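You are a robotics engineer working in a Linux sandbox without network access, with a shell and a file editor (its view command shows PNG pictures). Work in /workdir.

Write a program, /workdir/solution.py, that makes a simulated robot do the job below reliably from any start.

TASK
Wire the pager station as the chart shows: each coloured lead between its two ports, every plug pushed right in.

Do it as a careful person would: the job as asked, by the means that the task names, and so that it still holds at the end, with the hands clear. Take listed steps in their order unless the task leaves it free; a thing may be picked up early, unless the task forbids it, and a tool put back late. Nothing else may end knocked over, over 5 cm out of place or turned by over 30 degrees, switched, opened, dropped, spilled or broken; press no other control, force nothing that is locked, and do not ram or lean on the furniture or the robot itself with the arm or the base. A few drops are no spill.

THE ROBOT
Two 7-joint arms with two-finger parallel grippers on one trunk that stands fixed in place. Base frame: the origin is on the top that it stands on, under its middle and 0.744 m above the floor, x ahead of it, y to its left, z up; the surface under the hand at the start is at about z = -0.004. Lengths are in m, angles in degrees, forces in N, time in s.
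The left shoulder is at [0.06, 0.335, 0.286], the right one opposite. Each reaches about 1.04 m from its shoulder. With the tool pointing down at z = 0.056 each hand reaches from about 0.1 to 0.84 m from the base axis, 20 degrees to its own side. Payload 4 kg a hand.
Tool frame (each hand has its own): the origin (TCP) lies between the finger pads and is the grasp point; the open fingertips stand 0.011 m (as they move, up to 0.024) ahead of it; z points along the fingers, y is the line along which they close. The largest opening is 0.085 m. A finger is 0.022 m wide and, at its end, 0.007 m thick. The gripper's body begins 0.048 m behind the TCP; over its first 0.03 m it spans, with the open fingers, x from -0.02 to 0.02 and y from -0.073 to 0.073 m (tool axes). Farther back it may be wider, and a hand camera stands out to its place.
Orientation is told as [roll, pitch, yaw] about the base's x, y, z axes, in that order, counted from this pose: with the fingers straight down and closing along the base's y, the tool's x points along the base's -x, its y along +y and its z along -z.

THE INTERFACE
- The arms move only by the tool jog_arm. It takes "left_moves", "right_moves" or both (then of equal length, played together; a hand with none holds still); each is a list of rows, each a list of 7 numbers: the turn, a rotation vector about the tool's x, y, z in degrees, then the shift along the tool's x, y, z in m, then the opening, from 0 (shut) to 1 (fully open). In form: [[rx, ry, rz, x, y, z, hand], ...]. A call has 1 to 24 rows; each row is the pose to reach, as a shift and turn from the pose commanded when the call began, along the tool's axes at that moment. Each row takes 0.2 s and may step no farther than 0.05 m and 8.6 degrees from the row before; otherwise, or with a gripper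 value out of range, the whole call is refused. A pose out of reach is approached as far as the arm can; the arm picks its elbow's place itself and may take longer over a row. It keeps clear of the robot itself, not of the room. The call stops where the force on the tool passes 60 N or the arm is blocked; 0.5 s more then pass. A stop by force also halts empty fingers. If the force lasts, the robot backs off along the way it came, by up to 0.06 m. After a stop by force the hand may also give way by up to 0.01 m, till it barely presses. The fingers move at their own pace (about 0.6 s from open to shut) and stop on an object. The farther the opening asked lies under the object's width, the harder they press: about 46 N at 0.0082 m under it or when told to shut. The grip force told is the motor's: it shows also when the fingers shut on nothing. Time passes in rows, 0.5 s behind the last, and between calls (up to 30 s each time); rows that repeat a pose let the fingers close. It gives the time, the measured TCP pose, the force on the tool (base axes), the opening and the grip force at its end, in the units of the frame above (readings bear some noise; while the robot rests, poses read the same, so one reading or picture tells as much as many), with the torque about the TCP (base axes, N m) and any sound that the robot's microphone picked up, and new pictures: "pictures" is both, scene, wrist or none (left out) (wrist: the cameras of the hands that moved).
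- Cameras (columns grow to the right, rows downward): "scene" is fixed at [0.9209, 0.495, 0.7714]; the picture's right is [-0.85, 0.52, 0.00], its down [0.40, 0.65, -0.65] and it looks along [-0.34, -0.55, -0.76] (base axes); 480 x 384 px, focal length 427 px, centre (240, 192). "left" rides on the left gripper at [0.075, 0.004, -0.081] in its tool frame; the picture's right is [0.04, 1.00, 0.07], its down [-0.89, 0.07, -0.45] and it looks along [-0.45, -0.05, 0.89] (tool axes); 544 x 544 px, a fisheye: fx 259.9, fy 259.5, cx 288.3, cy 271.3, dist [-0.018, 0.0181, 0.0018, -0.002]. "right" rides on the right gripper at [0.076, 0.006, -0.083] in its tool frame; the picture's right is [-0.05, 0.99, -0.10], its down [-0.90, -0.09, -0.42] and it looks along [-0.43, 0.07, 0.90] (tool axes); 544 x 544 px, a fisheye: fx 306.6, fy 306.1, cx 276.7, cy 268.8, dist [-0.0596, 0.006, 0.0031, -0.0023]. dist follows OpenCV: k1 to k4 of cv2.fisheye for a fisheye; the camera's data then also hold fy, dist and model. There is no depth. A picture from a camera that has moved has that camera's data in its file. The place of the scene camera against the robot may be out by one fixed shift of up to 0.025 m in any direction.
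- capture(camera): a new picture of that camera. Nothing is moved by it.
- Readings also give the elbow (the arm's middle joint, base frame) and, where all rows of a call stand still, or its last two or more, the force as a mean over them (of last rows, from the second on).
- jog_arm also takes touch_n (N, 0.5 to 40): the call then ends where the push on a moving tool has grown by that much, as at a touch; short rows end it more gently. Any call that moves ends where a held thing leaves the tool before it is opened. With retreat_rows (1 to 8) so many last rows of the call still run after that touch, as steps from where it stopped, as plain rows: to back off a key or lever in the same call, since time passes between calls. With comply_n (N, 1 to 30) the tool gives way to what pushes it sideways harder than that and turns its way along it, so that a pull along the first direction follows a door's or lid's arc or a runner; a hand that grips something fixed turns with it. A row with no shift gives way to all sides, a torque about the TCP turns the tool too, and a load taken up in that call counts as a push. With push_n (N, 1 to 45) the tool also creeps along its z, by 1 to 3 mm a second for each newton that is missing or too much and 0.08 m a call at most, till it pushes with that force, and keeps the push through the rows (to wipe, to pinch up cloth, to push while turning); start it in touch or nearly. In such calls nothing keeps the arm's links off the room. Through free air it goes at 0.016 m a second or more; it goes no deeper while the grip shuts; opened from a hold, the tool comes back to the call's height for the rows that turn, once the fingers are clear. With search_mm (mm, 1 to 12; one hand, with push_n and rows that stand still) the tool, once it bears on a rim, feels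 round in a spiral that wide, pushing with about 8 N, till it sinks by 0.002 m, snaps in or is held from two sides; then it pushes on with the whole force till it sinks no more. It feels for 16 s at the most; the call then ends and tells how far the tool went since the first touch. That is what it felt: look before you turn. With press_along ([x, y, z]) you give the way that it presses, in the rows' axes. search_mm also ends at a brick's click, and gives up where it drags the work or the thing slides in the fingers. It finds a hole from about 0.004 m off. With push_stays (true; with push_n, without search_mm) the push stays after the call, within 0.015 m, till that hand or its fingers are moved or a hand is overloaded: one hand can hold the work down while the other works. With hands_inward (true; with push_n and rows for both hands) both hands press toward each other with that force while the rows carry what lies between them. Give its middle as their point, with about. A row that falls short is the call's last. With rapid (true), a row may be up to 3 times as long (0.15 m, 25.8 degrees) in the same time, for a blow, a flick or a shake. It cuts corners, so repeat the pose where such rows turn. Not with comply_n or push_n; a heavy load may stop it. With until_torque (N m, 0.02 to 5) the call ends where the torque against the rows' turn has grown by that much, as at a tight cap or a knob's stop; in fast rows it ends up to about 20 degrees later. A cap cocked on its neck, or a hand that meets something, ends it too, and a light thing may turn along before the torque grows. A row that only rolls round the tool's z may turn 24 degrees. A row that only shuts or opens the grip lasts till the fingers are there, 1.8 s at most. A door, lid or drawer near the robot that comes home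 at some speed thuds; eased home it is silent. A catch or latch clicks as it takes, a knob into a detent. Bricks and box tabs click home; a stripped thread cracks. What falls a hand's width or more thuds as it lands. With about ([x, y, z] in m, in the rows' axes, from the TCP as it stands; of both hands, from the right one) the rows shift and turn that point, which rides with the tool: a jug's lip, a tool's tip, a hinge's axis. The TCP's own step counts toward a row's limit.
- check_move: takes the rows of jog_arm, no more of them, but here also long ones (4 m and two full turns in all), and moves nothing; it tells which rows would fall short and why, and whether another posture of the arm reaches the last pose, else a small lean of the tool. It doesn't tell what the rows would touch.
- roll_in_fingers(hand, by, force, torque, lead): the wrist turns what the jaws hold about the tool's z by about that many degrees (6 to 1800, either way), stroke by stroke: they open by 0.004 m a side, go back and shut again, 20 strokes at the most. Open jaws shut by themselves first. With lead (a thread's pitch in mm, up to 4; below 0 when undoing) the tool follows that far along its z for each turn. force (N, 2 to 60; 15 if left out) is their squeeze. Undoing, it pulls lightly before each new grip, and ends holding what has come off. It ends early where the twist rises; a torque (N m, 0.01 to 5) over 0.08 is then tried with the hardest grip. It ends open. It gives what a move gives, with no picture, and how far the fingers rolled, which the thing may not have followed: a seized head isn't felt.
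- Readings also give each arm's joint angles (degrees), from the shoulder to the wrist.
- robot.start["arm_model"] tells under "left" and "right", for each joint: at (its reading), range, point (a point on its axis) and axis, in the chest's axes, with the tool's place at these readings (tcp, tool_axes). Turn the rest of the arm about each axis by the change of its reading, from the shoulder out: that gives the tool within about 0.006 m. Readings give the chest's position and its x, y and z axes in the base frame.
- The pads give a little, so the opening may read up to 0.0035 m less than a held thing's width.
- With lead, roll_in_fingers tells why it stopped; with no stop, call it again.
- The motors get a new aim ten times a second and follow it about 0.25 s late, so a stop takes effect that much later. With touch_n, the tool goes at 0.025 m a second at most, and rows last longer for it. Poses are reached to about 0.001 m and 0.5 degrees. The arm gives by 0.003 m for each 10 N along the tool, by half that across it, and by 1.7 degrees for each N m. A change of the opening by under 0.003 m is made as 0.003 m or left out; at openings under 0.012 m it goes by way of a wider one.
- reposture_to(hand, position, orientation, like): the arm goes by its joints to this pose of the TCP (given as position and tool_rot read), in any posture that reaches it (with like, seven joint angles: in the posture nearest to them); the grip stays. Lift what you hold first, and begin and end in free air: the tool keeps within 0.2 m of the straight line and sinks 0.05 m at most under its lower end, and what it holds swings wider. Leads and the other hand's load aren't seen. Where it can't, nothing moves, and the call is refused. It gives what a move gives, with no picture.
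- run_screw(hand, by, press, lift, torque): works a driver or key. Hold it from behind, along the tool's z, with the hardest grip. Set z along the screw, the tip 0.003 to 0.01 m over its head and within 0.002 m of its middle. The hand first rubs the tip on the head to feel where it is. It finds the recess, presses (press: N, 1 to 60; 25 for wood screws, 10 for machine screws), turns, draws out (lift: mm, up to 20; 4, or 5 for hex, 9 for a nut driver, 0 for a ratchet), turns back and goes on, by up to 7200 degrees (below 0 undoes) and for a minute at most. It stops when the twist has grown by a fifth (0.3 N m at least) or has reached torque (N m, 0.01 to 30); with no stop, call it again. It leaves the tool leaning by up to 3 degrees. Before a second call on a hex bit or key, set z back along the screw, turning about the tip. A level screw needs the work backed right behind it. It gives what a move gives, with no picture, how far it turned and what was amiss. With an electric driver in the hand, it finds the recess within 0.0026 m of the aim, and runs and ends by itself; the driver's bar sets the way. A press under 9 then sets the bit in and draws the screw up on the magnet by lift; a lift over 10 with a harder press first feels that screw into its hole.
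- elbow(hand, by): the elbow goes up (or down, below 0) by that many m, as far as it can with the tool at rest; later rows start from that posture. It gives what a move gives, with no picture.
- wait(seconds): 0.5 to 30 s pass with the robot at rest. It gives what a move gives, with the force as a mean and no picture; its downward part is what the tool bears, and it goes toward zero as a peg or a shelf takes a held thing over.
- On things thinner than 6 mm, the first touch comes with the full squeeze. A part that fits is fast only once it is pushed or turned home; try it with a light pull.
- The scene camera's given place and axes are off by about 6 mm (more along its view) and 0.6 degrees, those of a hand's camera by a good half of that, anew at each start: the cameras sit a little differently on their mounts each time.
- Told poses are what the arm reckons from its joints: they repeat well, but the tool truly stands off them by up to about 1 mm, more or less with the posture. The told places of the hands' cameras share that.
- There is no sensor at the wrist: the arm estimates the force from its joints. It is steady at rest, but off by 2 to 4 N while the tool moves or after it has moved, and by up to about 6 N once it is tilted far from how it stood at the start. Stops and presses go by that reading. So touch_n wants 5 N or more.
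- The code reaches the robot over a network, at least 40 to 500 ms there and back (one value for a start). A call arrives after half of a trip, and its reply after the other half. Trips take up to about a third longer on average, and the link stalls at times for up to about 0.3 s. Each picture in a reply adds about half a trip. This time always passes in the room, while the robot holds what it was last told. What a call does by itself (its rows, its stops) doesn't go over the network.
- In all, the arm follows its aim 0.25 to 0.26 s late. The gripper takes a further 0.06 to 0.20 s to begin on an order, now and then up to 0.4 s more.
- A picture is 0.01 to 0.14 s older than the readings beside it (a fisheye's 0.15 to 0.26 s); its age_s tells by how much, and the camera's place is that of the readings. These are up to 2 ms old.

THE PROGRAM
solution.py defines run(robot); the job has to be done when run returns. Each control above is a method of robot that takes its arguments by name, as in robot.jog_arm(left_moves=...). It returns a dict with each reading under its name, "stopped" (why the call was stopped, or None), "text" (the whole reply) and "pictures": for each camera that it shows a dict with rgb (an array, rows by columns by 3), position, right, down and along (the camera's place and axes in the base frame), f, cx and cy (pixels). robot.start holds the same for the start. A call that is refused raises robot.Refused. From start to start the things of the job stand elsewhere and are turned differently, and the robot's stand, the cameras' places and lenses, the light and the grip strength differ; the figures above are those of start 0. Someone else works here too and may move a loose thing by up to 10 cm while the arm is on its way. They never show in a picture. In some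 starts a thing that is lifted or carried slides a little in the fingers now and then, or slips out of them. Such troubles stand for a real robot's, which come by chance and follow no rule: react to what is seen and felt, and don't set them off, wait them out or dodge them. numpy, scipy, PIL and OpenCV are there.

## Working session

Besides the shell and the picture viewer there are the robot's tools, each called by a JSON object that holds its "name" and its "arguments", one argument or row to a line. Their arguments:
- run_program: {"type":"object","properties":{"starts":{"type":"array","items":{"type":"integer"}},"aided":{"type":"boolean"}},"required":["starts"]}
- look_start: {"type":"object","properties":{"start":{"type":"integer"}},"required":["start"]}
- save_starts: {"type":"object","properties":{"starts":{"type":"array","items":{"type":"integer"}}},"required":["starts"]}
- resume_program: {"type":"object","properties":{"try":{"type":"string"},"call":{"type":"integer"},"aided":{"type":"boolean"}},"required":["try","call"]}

Start 0 reads:
time_s: 0.0
left_position: [0.4376, 0.139, 0.3525]
left_tool_rot: [-0.1, 0.0, -0.1]
left_wrist_force: [0.0, 0.0, 0.0]
left_torque: [0.0, 0.0, 0.0]
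left_width: 0.0851
left_grasp_force: 0.1
left_joint angles: [1.7, 18.6, -35.8, 79.3, 10.7, 85.4, 143.3]
left_elbow: [0.191, 0.333, 0.6859]
right_position: [0.4641, -0.2839, 0.2668]
right_tool_rot: [0.1, -0.1, -0.1]
right_wrist_force: [0.0, 0.0, 0.0]
right_torque: [0.0, 0.0, 0.0]
right_width: 0.0851
right_grasp_force: 0.0
right_joint angles: [-41.4, 40.5, -84.3, 94.2, 40.6, 83.0, 133.0]
right_elbow: [0.2542, -0.516, 0.61]
chest position: [0.0002, 0.0001, 0.2858]
chest axes: [[1.0, -0.0001, 0.0], [0.0001, 1.0, 0.0], [0.0, 0.0, 1.0]]
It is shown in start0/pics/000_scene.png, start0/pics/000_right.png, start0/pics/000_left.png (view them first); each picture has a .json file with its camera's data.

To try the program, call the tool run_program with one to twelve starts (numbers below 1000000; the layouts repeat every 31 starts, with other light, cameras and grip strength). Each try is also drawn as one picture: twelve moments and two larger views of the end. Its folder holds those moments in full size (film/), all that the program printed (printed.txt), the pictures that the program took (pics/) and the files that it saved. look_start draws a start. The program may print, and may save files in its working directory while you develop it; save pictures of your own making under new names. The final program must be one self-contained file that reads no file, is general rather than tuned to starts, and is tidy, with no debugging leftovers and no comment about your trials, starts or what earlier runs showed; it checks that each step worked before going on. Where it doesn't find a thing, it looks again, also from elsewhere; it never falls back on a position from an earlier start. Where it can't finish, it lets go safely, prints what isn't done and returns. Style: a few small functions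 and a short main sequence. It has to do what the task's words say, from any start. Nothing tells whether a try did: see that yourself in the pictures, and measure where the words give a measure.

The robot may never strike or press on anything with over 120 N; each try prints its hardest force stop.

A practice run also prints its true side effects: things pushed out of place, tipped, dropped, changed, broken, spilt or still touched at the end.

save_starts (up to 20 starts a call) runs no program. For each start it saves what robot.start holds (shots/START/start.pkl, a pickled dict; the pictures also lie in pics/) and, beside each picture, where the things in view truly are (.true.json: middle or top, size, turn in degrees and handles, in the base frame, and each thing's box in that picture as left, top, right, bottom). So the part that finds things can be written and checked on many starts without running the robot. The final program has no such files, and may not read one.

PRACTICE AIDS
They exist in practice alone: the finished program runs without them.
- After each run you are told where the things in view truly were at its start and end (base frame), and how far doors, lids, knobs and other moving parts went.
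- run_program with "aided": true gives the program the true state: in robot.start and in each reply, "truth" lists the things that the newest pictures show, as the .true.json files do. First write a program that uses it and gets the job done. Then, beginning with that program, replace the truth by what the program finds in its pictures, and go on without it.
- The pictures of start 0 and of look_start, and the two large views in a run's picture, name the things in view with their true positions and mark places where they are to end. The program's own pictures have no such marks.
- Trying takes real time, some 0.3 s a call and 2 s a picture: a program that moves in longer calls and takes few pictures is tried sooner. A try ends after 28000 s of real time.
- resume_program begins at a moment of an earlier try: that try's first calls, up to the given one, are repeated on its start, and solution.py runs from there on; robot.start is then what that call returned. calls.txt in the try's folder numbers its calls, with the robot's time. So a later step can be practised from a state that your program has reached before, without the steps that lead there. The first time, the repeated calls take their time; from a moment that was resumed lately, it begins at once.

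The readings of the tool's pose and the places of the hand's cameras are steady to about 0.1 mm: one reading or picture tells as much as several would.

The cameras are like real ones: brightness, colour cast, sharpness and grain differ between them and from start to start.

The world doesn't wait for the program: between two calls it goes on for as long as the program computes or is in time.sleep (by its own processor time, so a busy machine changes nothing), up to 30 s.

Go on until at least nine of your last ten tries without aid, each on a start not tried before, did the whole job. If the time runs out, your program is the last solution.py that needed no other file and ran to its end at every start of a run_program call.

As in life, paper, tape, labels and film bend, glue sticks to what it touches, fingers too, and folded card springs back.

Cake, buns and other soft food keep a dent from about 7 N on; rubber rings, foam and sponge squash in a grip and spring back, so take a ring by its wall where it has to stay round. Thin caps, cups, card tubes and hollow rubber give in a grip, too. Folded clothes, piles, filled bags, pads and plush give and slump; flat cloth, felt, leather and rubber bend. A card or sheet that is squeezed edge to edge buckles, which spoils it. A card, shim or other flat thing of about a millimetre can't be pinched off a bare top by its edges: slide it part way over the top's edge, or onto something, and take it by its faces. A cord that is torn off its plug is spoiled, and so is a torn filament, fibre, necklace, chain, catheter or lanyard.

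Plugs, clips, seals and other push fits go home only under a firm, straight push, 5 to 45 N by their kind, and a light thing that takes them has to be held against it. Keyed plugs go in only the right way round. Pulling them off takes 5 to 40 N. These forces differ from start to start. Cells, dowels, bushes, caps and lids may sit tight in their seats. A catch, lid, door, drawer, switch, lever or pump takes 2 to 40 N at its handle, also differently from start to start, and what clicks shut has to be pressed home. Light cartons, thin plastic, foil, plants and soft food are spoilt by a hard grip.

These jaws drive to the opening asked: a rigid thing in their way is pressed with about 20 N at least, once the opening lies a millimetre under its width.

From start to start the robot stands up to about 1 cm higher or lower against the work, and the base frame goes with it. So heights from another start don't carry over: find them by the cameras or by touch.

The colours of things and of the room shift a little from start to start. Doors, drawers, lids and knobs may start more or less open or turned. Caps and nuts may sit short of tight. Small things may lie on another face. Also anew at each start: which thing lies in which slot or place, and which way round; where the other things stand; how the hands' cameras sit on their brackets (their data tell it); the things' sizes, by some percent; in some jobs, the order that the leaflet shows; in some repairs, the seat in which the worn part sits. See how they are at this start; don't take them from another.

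```bash
cd /workdir; ls -laR . | head -50; cat start0/pics/*.json; nproc; python3 -c "import cv2, scipy, numpy; print(cv2.__version__, scipy.__version__, numpy.__version__)"
```

```text
.:
total 16
drwxr-xr-x  4 agent agent 4096 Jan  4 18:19 .
drwxr-xr-x 22 root  root  4096 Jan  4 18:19 ..
drwxr-xr-x  2 agent agent 4096 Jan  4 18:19 pics
drwxr-xr-x  3 agent agent 4096 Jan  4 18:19 start0

./pics:
total 8
drwxr-xr-x 2 agent agent 4096 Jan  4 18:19 .
drwxr-xr-x 4 agent agent 4096 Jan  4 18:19 ..

./start0:
total 12
drwxr-xr-x 3 agent agent 4096 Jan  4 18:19 .
drwxr-xr-x 4 agent agent 4096 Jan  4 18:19 ..
drwxr-xr-x 2 agent agent 4096 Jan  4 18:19 pics

./start0/pics:
total 1040
drwxr-xr-x 2 agent agent   4096 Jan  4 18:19 .
drwxr-xr-x 3 agent agent   4096 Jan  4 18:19 ..
-rw-r--r-- 1 agent agent    273 Jan  1  1970 000_left.json
-rw-r--r-- 1 agent agent 348819 Jan  1  1970 000_left.png
-rw-r--r-- 1 agent agent    270 Jan  1  1970 000_right.json
-rw-r--r-- 1 agent agent 394362 Jan  1  1970 000_right.png
-rw-r--r-- 1 agent agent    197 Jan  1  1970 000_scene.json
-rw-r--r-- 1 agent agent 292035 Jan  1  1970 000_scene.png
{"position": [0.3625, 0.1438, 0.4333], "right": [-0.034, 0.9965, -0.0768], "down": [0.8898, 0.0651, 0.4516], "along": [0.4551, -0.053, -0.8889], "f": 259.9, "cx": 288.3, "cy": 271.3, "fy": 259.5, "dist": [-0.018, 0.0181, 0.0018, -0.002], "model": "fisheye", "age_s": 0.185}{"position": [0.387, -0.278, 0.3492], "right": [0.058, 0.9934, 0.099], "down": [0.9007, -0.0948, 0.424], "along": [0.4306, 0.0646, -0.9002], "f": 306.6, "cx": 276.7, "cy": 268.8, "fy": 306.1, "dist": [-0.0596, 0.006, 0.0031, -0.0023], "model": "fisheye", "age_s": 0.196}{"position": [0.9209, 0.495, 0.7714], "right": [-0.8514, 0.5245, 0.0], "down": [0.3981, 0.6462, -0.6512], "along": [-0.3415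, -0.5544, -0.7589], "f": 427.4, "cx": 240.0, "cy": 192.0, "age_s": 0.032}2
4.12.0 1.16.1 2.3.5
```

View /workdir/start0/pics/000_scene.png

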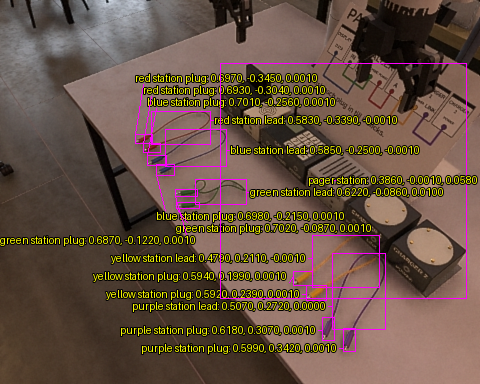

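View /workdir/start0/pics/000_right.png

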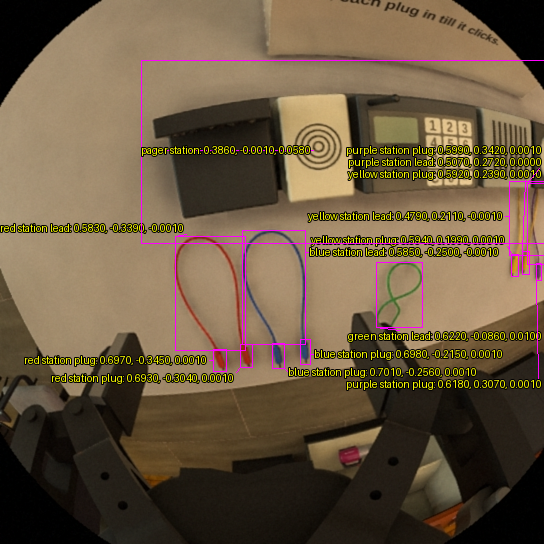

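View /workdir/start0/pics/000_left.png

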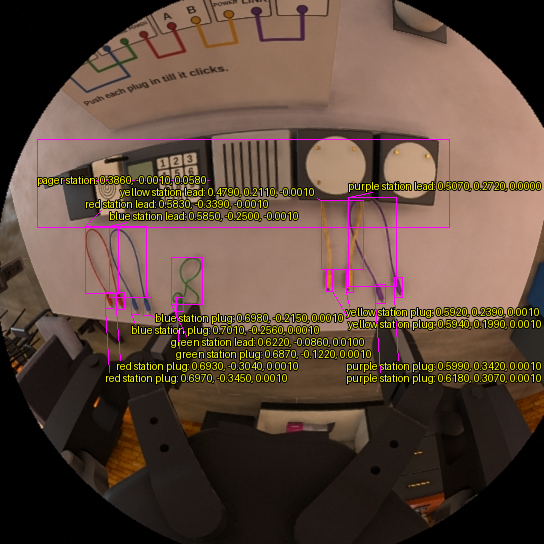

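{"name": "save_starts", "arguments": {
  "starts": [0,1,2,3,4,5,6,7,8,9,10,11,12,13,14,15]
}}

```text
shots/0: start.pkl, pics/000_scene.true.json, pics/000_right.true.json, pics/000_left.true.json
shots/1: start.pkl, pics/000_scene.true.json, pics/000_right.true.json, pics/000_left.true.json
shots/2: start.pkl, pics/000_scene.true.json, pics/000_right.true.json, pics/000_left.true.json
shots/3: start.pkl, pics/000_scene.true.json, pics/000_right.true.json, pics/000_left.true.json
shots/4: start.pkl, pics/000_scene.true.json, pics/000_right.true.json, pics/000_left.true.json
shots/5: start.pkl, pics/000_scene.true.json, pics/000_right.true.json, pics/000_left.true.json
shots/6: start.pkl, pics/000_scene.true.json, pics/000_right.true.json, pics/000_left.true.json
shots/7: start.pkl, pics/000_scene.true.json, pics/000_right.true.json, pics/000_left.true.json
shots/8: start.pkl, pics/000_scene.true.json, pics/000_right.true.json, pics/000_left.true.json
shots/9: start.pkl, pics/000_scene.true.json, pics/000_right.true.json, pics/000_left.true.json
shots/10: start.pkl, pics/000_scene.true.json, pics/000_right.true.json, pics/000_left.true.json
shots/11: start.pkl, pics/000_scene.true.json, pics/000_right.true.json, pics/000_left.true.json
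shots/12: start.pkl, pics/000_scene.true.json, pics/000_right.true.json, pics/000_left.true.json
shots/13: start.pkl, pics/000_scene.true.json, pics/000_right.true.json, pics/000_left.true.json
shots/14: start.pkl, pics/000_scene.true.json, pics/000_right.true.json, pics/000_left.true.json
shots/15: start.pkl, pics/000_scene.true.json, pics/000_right.true.json, pics/000_left.true.json
```

```bash
cd /workdir; ls shots shots/0 shots/0/pics; cat shots/0/pics/000_scene.true.json; echo; python3 -c "
import pickle
d=pickle.load(open('shots/0/start.pkl','rb'))
for k,v in d.items():
    if k=='pictures':
        for c,p in v.items(): print(c,{a:(b if a!='rgb' else b.shape) for a,b in p.items()})
    else: print(k,v)
"
```

```text
shots:
0
1
10
11
12
13
14
15
2
3
4
5
6
7
8
9

shots/0:
pics
start.pkl

shots/0/pics:
000_left.json
000_left.png
000_left.true.json
000_right.json
000_right.png
000_right.true.json
000_scene.json
000_scene.png
000_scene.true.json
{"time_s": 0.0, "things": [{"name": "blue station lead", "centre": [0.585, -0.25, -0.001], "corners": [[0.678, -0.258, 0.001], [0.674, -0.217, 0.001], [0.515, -0.236, -0.002], [0.517, -0.279, -0.002]], "top_z": 0.003, "box": [165, 129, 226, 166]}, {"name": "blue station plug", "centre": [0.698, -0.215, 0.001], "size": [0.012, 0.012, 0.052], "yaw": 95.0, "tilt": 90, "foot_top_z": [-0.005, 0.008], "box": [156, 164, 174, 175]}, {"name": "blue station plug", "centre": [0.701, -0.256, 0.001], "size": [0.012, 0.012, 0.052], "yaw": 95.0, "tilt": 90, "foot_top_z": [-0.006, 0.009], "box": [147, 155, 166, 165]}, {"name": "green station lead", "centre": [0.622, -0.086, 0.01], "corners": [[0.68, -0.078, 0.001], [0.574, -0.049, 0.011], [0.571, -0.085, -0.001], [0.661, -0.119, 0.021]], "top_z": 0.027, "box": [195, 179, 246, 204]}, {"name":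 "green station plug", "centre": [0.702, -0.087, 0.001], "size": [0.012, 0.012, 0.052], "yaw": 67.0, "tilt": 90, "foot_top_z": [-0.005, 0.008], "box": [176, 202, 199, 208]}, {"name": "green station plug", "centre": [0.687, -0.122, 0.001], "size": [0.012, 0.012, 0.052], "yaw": -112.0, "tilt": 90, "foot_top_z": [-0.007, 0.009], "box": [175, 189, 197, 196]}, {"name": "red station lead", "centre": [0.583, -0.339, -0.001], "corners": [[0.676, -0.347, 0.001], [0.672, -0.306, 0.001], [0.513, -0.324, -0.002], [0.515, -0.367, -0.002]], "top_z": 0.005, "box": [151, 111, 210, 144]}, {"name": "red station plug", "centre": [0.693, -0.304, 0.001], "size": [0.012, 0.012, 0.048], "yaw": 96.0, "tilt": 90, "foot_top_z": [-0.005, 0.008], "box": [143, 143, 160, 152]}, {"name": "red station plug", "centre": [0.697, -0.345, 0.001], "size": [0.012, 0.012, 0.048], "yaw": 96.0, "tilt": 90, "foot_top_z": [-0.006, 0.008], "box": [135, 134, 152, 143]}, {"name": "yellow station lead", "centre": [0.479, 0.211, -0.001], "corners": [[0.57, 0.237, 0.001], [0.405, 0.226, -0.003], [0.409, 0.188, -0.003], [0.572, 0.198, 0.001]], "top_z": 0.003, "box": [312, 235, 379, 287]}, {"name": "yellow station plug", "centre": [0.592, 0.239, 0.001], "size": [0.012, 0.012, 0.048], "yaw": -87.0, "tilt": 90, "foot_top_z": [-0.004, 0.007], "box": [306, 285, 326, 300]}, {"name": "yellow station plug", "centre": [0.594, 0.199, 0.001], "size": [0.012, 0.012, 0.048], "yaw": -87.0, "tilt": 90, "foot_top_z": [-0.005, 0.008], "box": [293, 271, 312, 285]}, {"name": "purple station lead", "centre": [0.507, 0.272, 0.0], "corners": [[0.599, 0.296, 0.001], [0.58, 0.332, 0.001], [0.432, 0.258, -0.001], [0.447, 0.226, 0.003]], "top_z": 0.004, "box": [332, 253, 385, 329]}, {"name": "purple station plug", "centre": [0.599, 0.342, 0.001],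 "size": [0.012, 0.012, 0.048], "yaw": 118.0, "tilt": 90, "foot_top_z": [-0.005, 0.008], "box": [343, 328, 355, 351]}, {"name": "purple station plug", "centre": [0.618, 0.307, 0.001], "size": [0.012, 0.012, 0.048], "yaw": 118.0, "tilt": 90, "foot_top_z": [-0.005, 0.008], "box": [322, 317, 334, 340]}, {"name": "pager station", "centre": [0.386, -0.001, 0.058], "size": [0.714, 0.113, 0.124], "yaw": 94.0, "tilt": 0, "foot_top_z": [-0.004, 0.12], "box": [220, 63, 466, 298]}]}
stopped None
text time_s: 0.0
left_position: [0.4376, 0.139, 0.3525]
left_tool_rot: [-0.1, 0.0, -0.1]
left_wrist_force: [0.0, 0.0, 0.0]
left_torque: [0.0, 0.0, 0.0]
left_width: 0.0851
left_grasp_force: 0.1
left_joint angles: [1.7, 18.6, -35.8, 79.3, 10.7, 85.4, 143.3]
left_elbow: [0.191, 0.333, 0.6859]
right_position: [0.4641, -0.2839, 0.2668]
right_tool_rot: [0.1, -0.1, -0.1]
right_wrist_force: [0.0, 0.0, 0.0]
right_torque: [0.0, 0.0, 0.0]
right_width: 0.0851
right_grasp_force: 0.0
right_joint angles: [-41.4, 40.5, -84.3, 94.2, 40.6, 83.0, 133.0]
right_elbow: [0.2542, -0.516, 0.61]
chest position: [0.0002, 0.0001, 0.2858]
chest axes: [[1.0, -0.0001, 0.0], [0.0001, 1.0, 0.0], [0.0, 0.0, 1.0]]
time_s 0.0
left_position [0.4376, 0.139, 0.3525]
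left_tool_rot [-0.1, 0.0, -0.1]
left_wrist_force [0.0, 0.0, 0.0]
left_torque [0.0, 0.0, 0.0]
left_width 0.0851
left_grasp_force 0.1
left_joint angles [1.7, 18.6, -35.8, 79.3, 10.7, 85.4, 143.3]
left_elbow [0.191, 0.333, 0.6859]
right_position [0.4641, -0.2839, 0.2668]
right_tool_rot [0.1, -0.1, -0.1]
right_wrist_force [0.0, 0.0, 0.0]
right_torque [0.0, 0.0, 0.0]
right_width 0.0851
right_grasp_force 0.0
right_joint angles [-41.4, 40.5, -84.3, 94.2, 40.6, 83.0, 133.0]
right_elbow [0.2542, -0.516, 0.61]
chest position [0.0002, 0.0001, 0.2858]
chest axes [[1.0, -0.0001, 0.0], [0.0001, 1.0, 0.0], [0.0, 0.0, 1.0]]
scene {'position': array([0.9209, 0.495 , 0.7714]), 'right': array([-0.8514,  0.5245,  0.    ]), 'down': array([ 0.3981,  0.6462, -0.6512]), 'along': array([-0.3415, -0.5544, -0.7589]), 'f': 427.4, 'cx': 240.0, 'cy': 192.0, 'age_s': 0.032, 'rgb': (384, 480, 3)}
right {'position': array([ 0.387 , -0.278 ,  0.3492]), 'right': array([0.058 , 0.9934, 0.099 ]), 'down': array([ 0.9007, -0.0948,  0.424 ]), 'along': array([ 0.4306,  0.0646, -0.9002]), 'f': 306.6, 'cx': 276.7, 'cy': 268.8, 'fy': 306.1, 'dist': array([-0.0596,  0.006 ,  0.0031, -0.0023]), 'model': 'fisheye', 'age_s': 0.196, 'rgb': (544, 544, 3)}
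left {'position': array([0.3625, 0.1438, 0.4333]), 'right': array([-0.034 ,  0.9965, -0.0768]), 'down': array([0.8898, 0.0651, 0.4516]), 'along': array([ 0.4551, -0.053 , -0.8889]), 'f': 259.9, 'cx': 288.3, 'cy': 271.3, 'fy': 259.5, 'dist': array([-0.018 ,  0.0181,  0.0018, -0.002 ]), 'model': 'fisheye', 'age_s': 0.185, 'rgb': (544, 544, 3)}
arm_model {'left': {'at': [1.67, 18.61, -35.78, 79.33, 10.73, 85.44, 143.28], 'range': [[-175.0, 175.0], [-126.0, 126.0], [-175.0, 175.0], [2.0, 145.0], [-175.0, 175.0], [-117.0, 117.0], [-175.0, 175.0]], 'point': [[0.06, 0.33, -0.1283], [0.0602, 0.3354, 0.0], [0.1275, 0.3398, 0.1994], [0.1909, 0.3328, 0.4], [0.3535, 0.2031, 0.3847], [0.4379, 0.1396, 0.3763], [0.4377, 0.1393, 0.2088]], 'axis': [[0.0, 0.0, -1.0], [0.0291, 0.9996, 0.0], [0.3191, -0.0093, 0.9477], [0.5774, 0.7948, -0.1866], [0.7976, -0.598, -0.0791], [0.5998, 0.8001, -0.001], [-0.0002, -0.001, -1.0]], 'slides': [False, False, False, False, False, False, False], 'tcp': [0.4377, 0.1391, 0.0668], 'tool_axes': [[-1.0, 0.0023, 0.0002], [0.0023, 1.0, -0.001], [-0.0002, -0.001, -1.0]]}, 'right': {'at': [-41.44, 40.49, -84.26, 94.15, 40.61, 83.03, 132.97], 'range': [[-175.0, 175.0], [-126.0, 126.0], [-175.0, 175.0], [2.0, 145.0], [-175.0, 175.0], [-117.0, 117.0], [-175.0, 175.0]], 'point': [[0.06, -0.33, -0.1283], [0.0564, -0.334, 0.0], [0.1546, -0.4292, 0.16], [0.2538, -0.516, 0.3242], [0.392, -0.3612, 0.3033], [0.4638, -0.2843, 0.2906], [0.4638, -0.2841, 0.1231]], 'axis': [[0.0, 0.0, 1.0], [0.6619, 0.7496, 0.0], [-0.4867, 0.4298, -0.7605], [-0.501, 0.5759, 0.646], [-0.6785, -0.7248, 0.1199], [-0.73, 0.6834, -0.0002], [-0.0011, -0.0009, 1.0]], 'slides': [False, False, False, False, False, False, False], 'tcp': [0.464, -0.2839, -0.0189], 'tool_axes': [[-1.0, 0.0024, -0.0011], [0.0024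, 1.0, 0.0009], [0.0011, 0.0009, -1.0]]}}
```

```bash
cd /workdir; mkdir -p dev; cat > dev/mont.py <<'E'
import cv2, numpy as np, sys
def mont(files, out, cols, scale=1.0):
    ims=[cv2.imread(f) if isinstance(f,str) else f for f in files]
    ims=[cv2.resize(i,None,fx=scale,fy=scale,interpolation=cv2.INTER_CUBIC if scale>1 else cv2.INTER_AREA) for i in ims]
    h=max(i.shape[0] for i in ims); w=max(i.shape[1] for i in ims)
    rows=(len(ims)+cols-1)//cols
    M=np.zeros((rows*h,cols*w,3),np.uint8)
    for k,i in enumerate(ims):
        M[(k//cols)*h:(k//cols)*h+i.shape[0],(k%cols)*w:(k%cols)*w+i.shape[1]]=i
    cv2.imwrite(out,M)
if __name__=='__main__':
    mont(sys.argv[4:],sys.argv[1],int(sys.argv[2]),float(sys.argv[3]))
E
python3 dev/mont.py dev/m.png 1 3 shots/0/pics/000_scene.png; python3 dev/mont.py dev/m2.png 4 1 shots/{1,2,3,4,5,6,7,8,9,10,11,12}/pics/000_scene.png
```

```text
(no output)
```

View /workdir/dev/m.png

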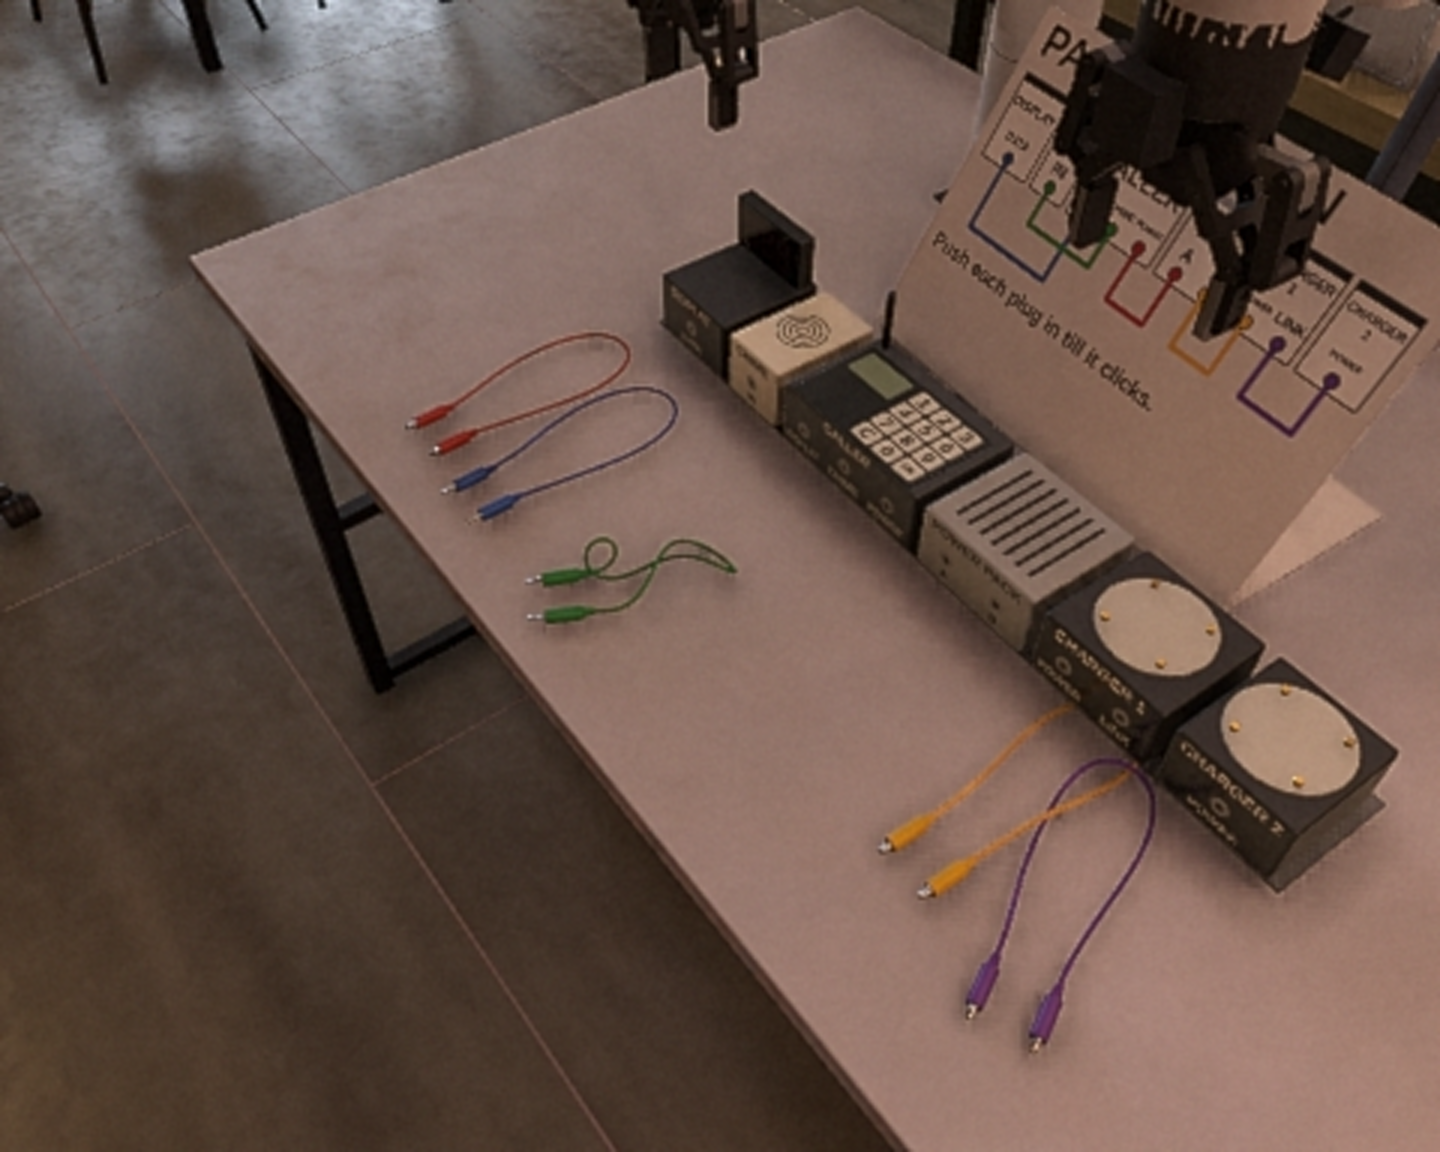

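View /workdir/dev/m2.png

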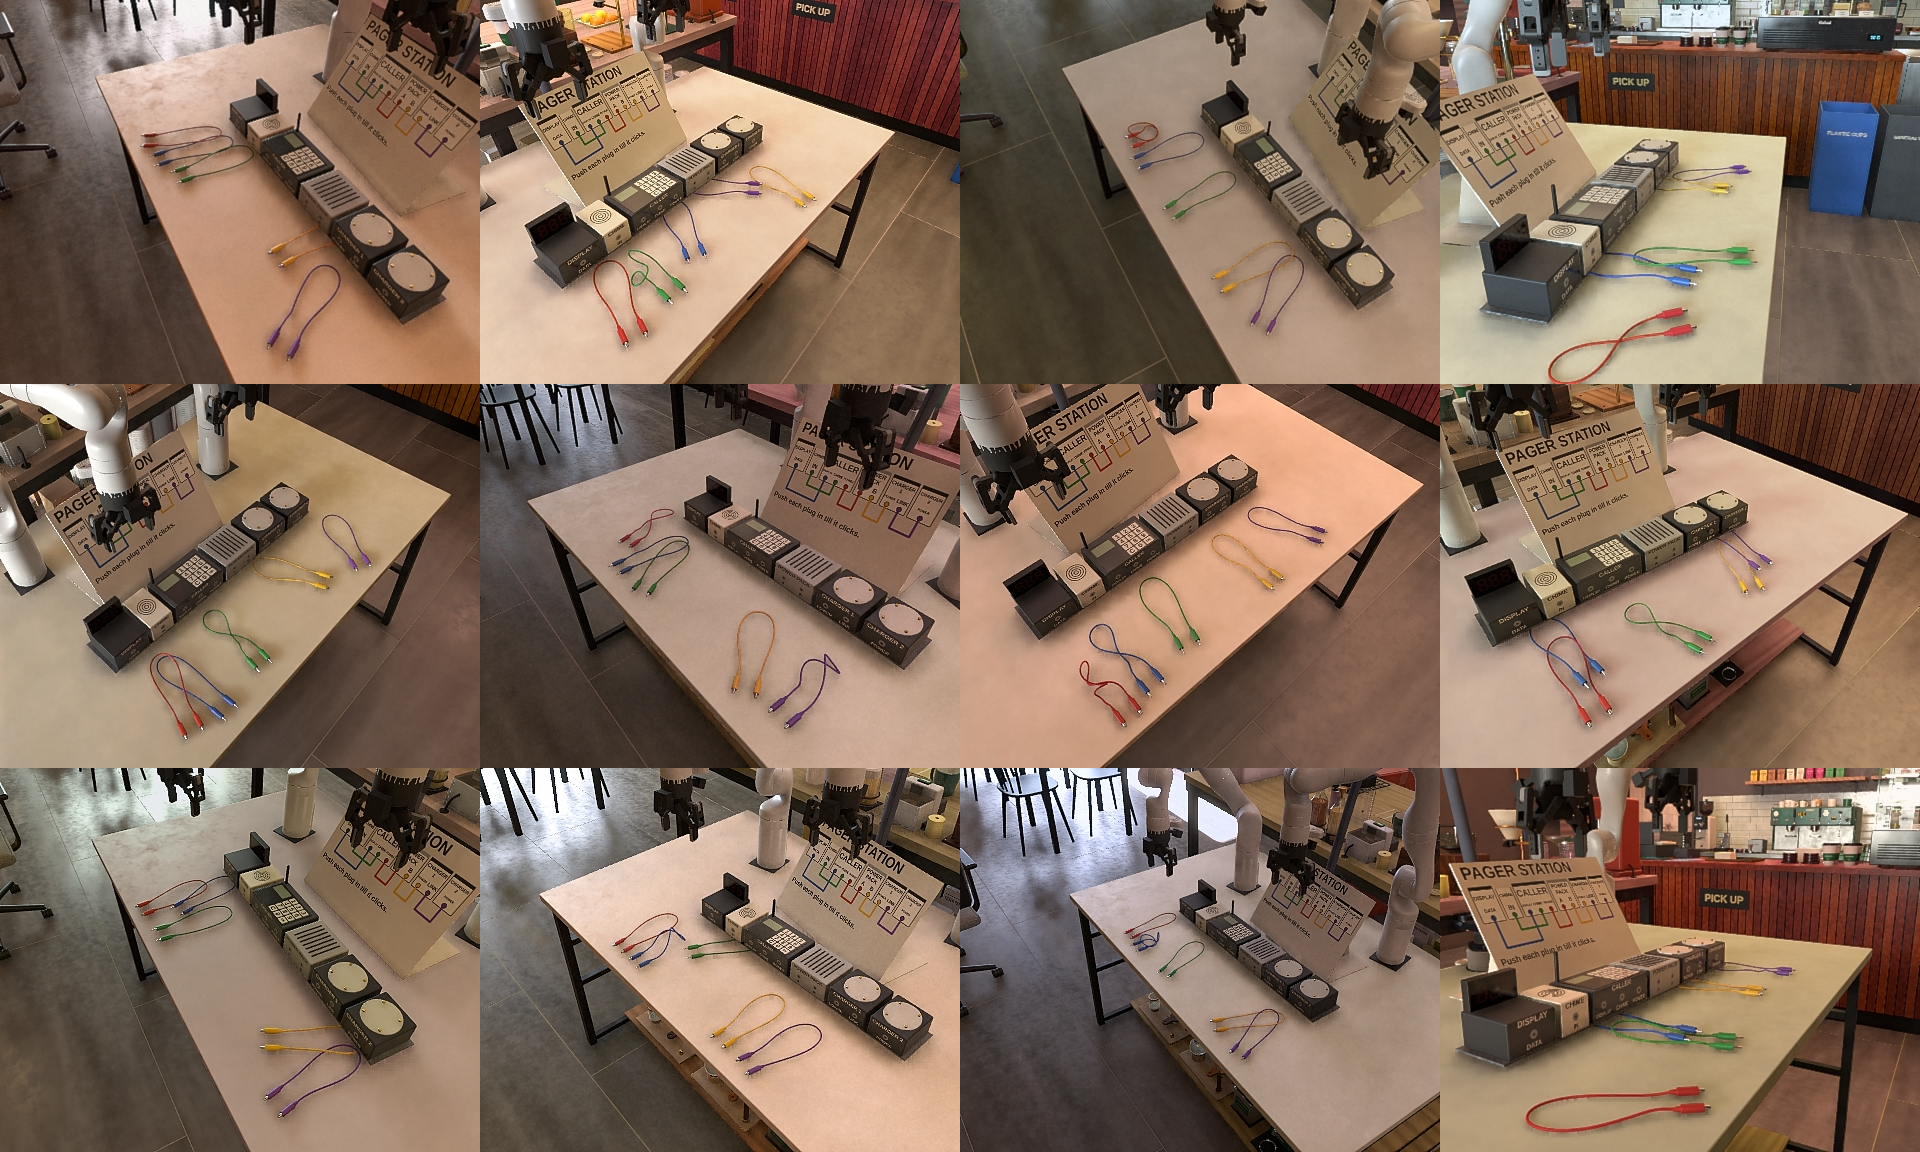

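{"name": "save_starts", "arguments": {
  "starts": [16,17,18,19,20,21,22,23,24,25,26,27,28,29,30,31,32,33,62,63]
}}

```text
shots/16: start.pkl, pics/000_scene.true.json, pics/000_right.true.json, pics/000_left.true.json
shots/17: start.pkl, pics/000_scene.true.json, pics/000_right.true.json, pics/000_left.true.json
shots/18: start.pkl, pics/000_scene.true.json, pics/000_right.true.json, pics/000_left.true.json
shots/19: start.pkl, pics/000_scene.true.json, pics/000_right.true.json, pics/000_left.true.json
shots/20: start.pkl, pics/000_scene.true.json, pics/000_right.true.json, pics/000_left.true.json
shots/21: start.pkl, pics/000_scene.true.json, pics/000_right.true.json, pics/000_left.true.json
shots/22: start.pkl, pics/000_scene.true.json, pics/000_right.true.json, pics/000_left.true.json
shots/23: start.pkl, pics/000_scene.true.json, pics/000_right.true.json, pics/000_left.true.json
shots/24: start.pkl, pics/000_scene.true.json, pics/000_right.true.json, pics/000_left.true.json
shots/25: start.pkl, pics/000_scene.true.json, pics/000_right.true.json, pics/000_left.true.json
shots/26: start.pkl, pics/000_scene.true.json, pics/000_right.true.json, pics/000_left.true.json
shots/27: start.pkl, pics/000_scene.true.json, pics/000_right.true.json, pics/000_left.true.json
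shots/28: start.pkl, pics/000_scene.true.json, pics/000_right.true.json, pics/000_left.true.json
shots/29: start.pkl, pics/000_scene.true.json, pics/000_right.true.json, pics/000_left.true.json
shots/30: start.pkl, pics/000_scene.true.json, pics/000_right.true.json, pics/000_left.true.json
shots/31: start.pkl, pics/000_scene.true.json, pics/000_right.true.json, pics/000_left.true.json
shots/32: start.pkl, pics/000_scene.true.json, pics/000_right.true.json, pics/000_left.true.json
shots/33: start.pkl, pics/000_scene.true.json, pics/000_right.true.json, pics/000_left.true.json
shots/62: start.pkl, pics/000_scene.true.json, pics/000_right.true.json, pics/000_left.true.json
shots/63: start.pkl, pics/000_scene.true.json, pics/000_right.true.json, pics/000_left.true.json
```

```bash
cd /workdir; cat > dev/stat.py <<'E'
import json,glob,pickle,os
import numpy as np
for s in sorted(map(int,os.listdir('shots'))):
    T={}
    for c in ['scene','left','right']:
        for t in json.load(open(f'shots/{s}/pics/000_{c}.true.json'))['things']:
            T[(t['name'],tuple(t.get('centre',t.get('top',[]))))]=t
    st=[t for t in T.values() if t['name']=='pager station'][0]
    d=pickle.load(open(f'shots/{s}/start.pkl','rb'))
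    P=d['pictures']
    print(s,st['centre'],st['size'],st['yaw'],st['foot_top_z'],'f',[ (round(P[c]['f']),P[c]['rgb'].shape[0]) for c in ['left','right']], set(t['name'] for t in T.values() if 'station' not in t['name']) or '')
    print('    ',' '.join(f"{t['name'][0]}({t['centre'][0]:.2f},{t['centre'][1]:.2f},{t['yaw']%180:.0f})" for k,t in sorted(T.items()) if 'plug' in t['name']))
E
python3 dev/stat.py
```

```text
0 [0.386, -0.001, 0.058] [0.714, 0.113, 0.124] 94.0 [-0.004, 0.12] f [(260, 544), (307, 544)] 
     b(0.70,-0.21,95) b(0.70,-0.26,95) g(0.69,-0.12,68) g(0.70,-0.09,67) p(0.60,0.34,118) p(0.62,0.31,118) r(0.69,-0.30,96) r(0.70,-0.34,96) y(0.59,0.24,93) y(0.59,0.20,93)Traceback (most recent call last):
  File "/workdir/dev/stat.py", line 8, in <module>
    st=[t for t in T.values() if t['name']=='pager station'][0]
       ~~~~~~~~~~~~~~~~~~~~~~~~~~~~~~~~~~~~~~~~~~~~~~~~~~~~~^^^
IndexError: list index out of range
```

```bash
cd /workdir; cat shots/1/pics/000_scene.true.json | python3 -m json.tool --compact | sed 's/},{/\n/g'
```

```text
{"time_s":0.0,"things":[{"name":"blue station lead","centre":[0.581,-0.26,-0.001],"corners":[[0.67,-0.294,0.002],[0.674,-0.254,0.002],[0.512,-0.229,-0.002],[0.507,-0.268,-0.002]],"top_z":0.003,"box":[168,135,233,161]
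"name":"blue station plug","centre":[0.698,-0.257,0.002],"size":[0.011,0.011,0.051],"yaw":-96.0,"tilt":90,"foot_top_z":[-0.006,0.009],"box":[154,159,173,167]
"name":"blue station plug","centre":[0.693,-0.296,0.002],"size":[0.011,0.011,0.051],"yaw":-96.0,"tilt":90,"foot_top_z":[-0.006,0.009],"box":[149,150,168,157]
"name":"green station lead","centre":[0.559,-0.187,0.001],"corners":[[0.649,-0.211,0.002],[0.652,-0.172,0.002],[0.488,-0.164,-0.002],[0.486,-0.203,-0.001]],"top_z":0.005,"box":[189,145,254,177]
"name":"green station plug","centre":[0.676,-0.173,0.002],"size":[0.011,0.011,0.051],"yaw":85.0,"tilt":90,"foot_top_z":[-0.006,0.009],"box":[176,175,196,183]
"name":"green station plug","centre":[0.673,-0.213,0.002],"size":[0.011,0.011,0.051],"yaw":85.0,"tilt":90,"foot_top_z":[-0.006,0.009],"box":[170,165,190,173]
"name":"red station lead","centre":[0.586,-0.317,0.001],"corners":[[0.682,-0.329,0.002],[0.526,-0.273,0.003],[0.51,-0.309,0.0],[0.662,-0.368,0.002]],"top_z":0.004,"box":[158,126,222,146]
"name":"red station plug","centre":[0.701,-0.339,0.002],"size":[0.011,0.011,0.047],"yaw":63.0,"tilt":90,"foot_top_z":[-0.006,0.009],"box":[140,143,158,148]
"name":"red station plug","centre":[0.682,-0.377,0.002],"size":[0.011,0.011,0.047],"yaw":63.0,"tilt":90,"foot_top_z":[-0.006,0.01],"box":[141,133,159,137]
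"name":"yellow station lead","centre":[0.494,0.131,-0.001],"corners":[[0.587,0.11,0.002],[0.586,0.149,0.002],[0.418,0.146,-0.002],[0.421,0.111,-0.002]],"top_z":0.004,"box":[286,225,334,257]
"name":"yellow station plug","centre":[0.607,0.149,0.002],"size":[0.011,0.011,0.047],"yaw":-91.0,"tilt":90,"foot_top_z":[-0.004,0.008],"box":[279,256,298,268]
"name":"yellow station plug","centre":[0.608,0.111,0.002],"size":[0.011,0.011,0.047],"yaw":-89.0,"tilt":90,"foot_top_z":[-0.005,0.009],"box":[268,243,287,254]
"name":"purple station lead","centre":[0.613,0.237,-0.001],"corners":[[0.707,0.255,0.002],[0.689,0.291,0.002],[0.538,0.225,-0.002],[0.555,0.19,-0.002]],"top_z":0.004,"box":[280,265,341,339]
"name":"purple station plug","centre":[0.708,0.3,0.002],"size":[0.011,0.011,0.047],"yaw":-64.0,"tilt":90,"foot_top_z":[-0.006,0.01],"box":[287,338,301,362]
"name":"purple station plug","centre":[0.726,0.265,0.002],"size":[0.011,0.011,0.047],"yaw":-64.0,"tilt":90,"foot_top_z":[-0.006,0.01],"box":[267,327,281,350]
"name":"wiring chart","centre":[0.195,-0.01,0.129],"size":[0.42,0.193,0.265],"yaw":81.0,"tilt":0,"foot_top_z":[-0.004,0.262],"box":[307,14,480,217]}]}
```

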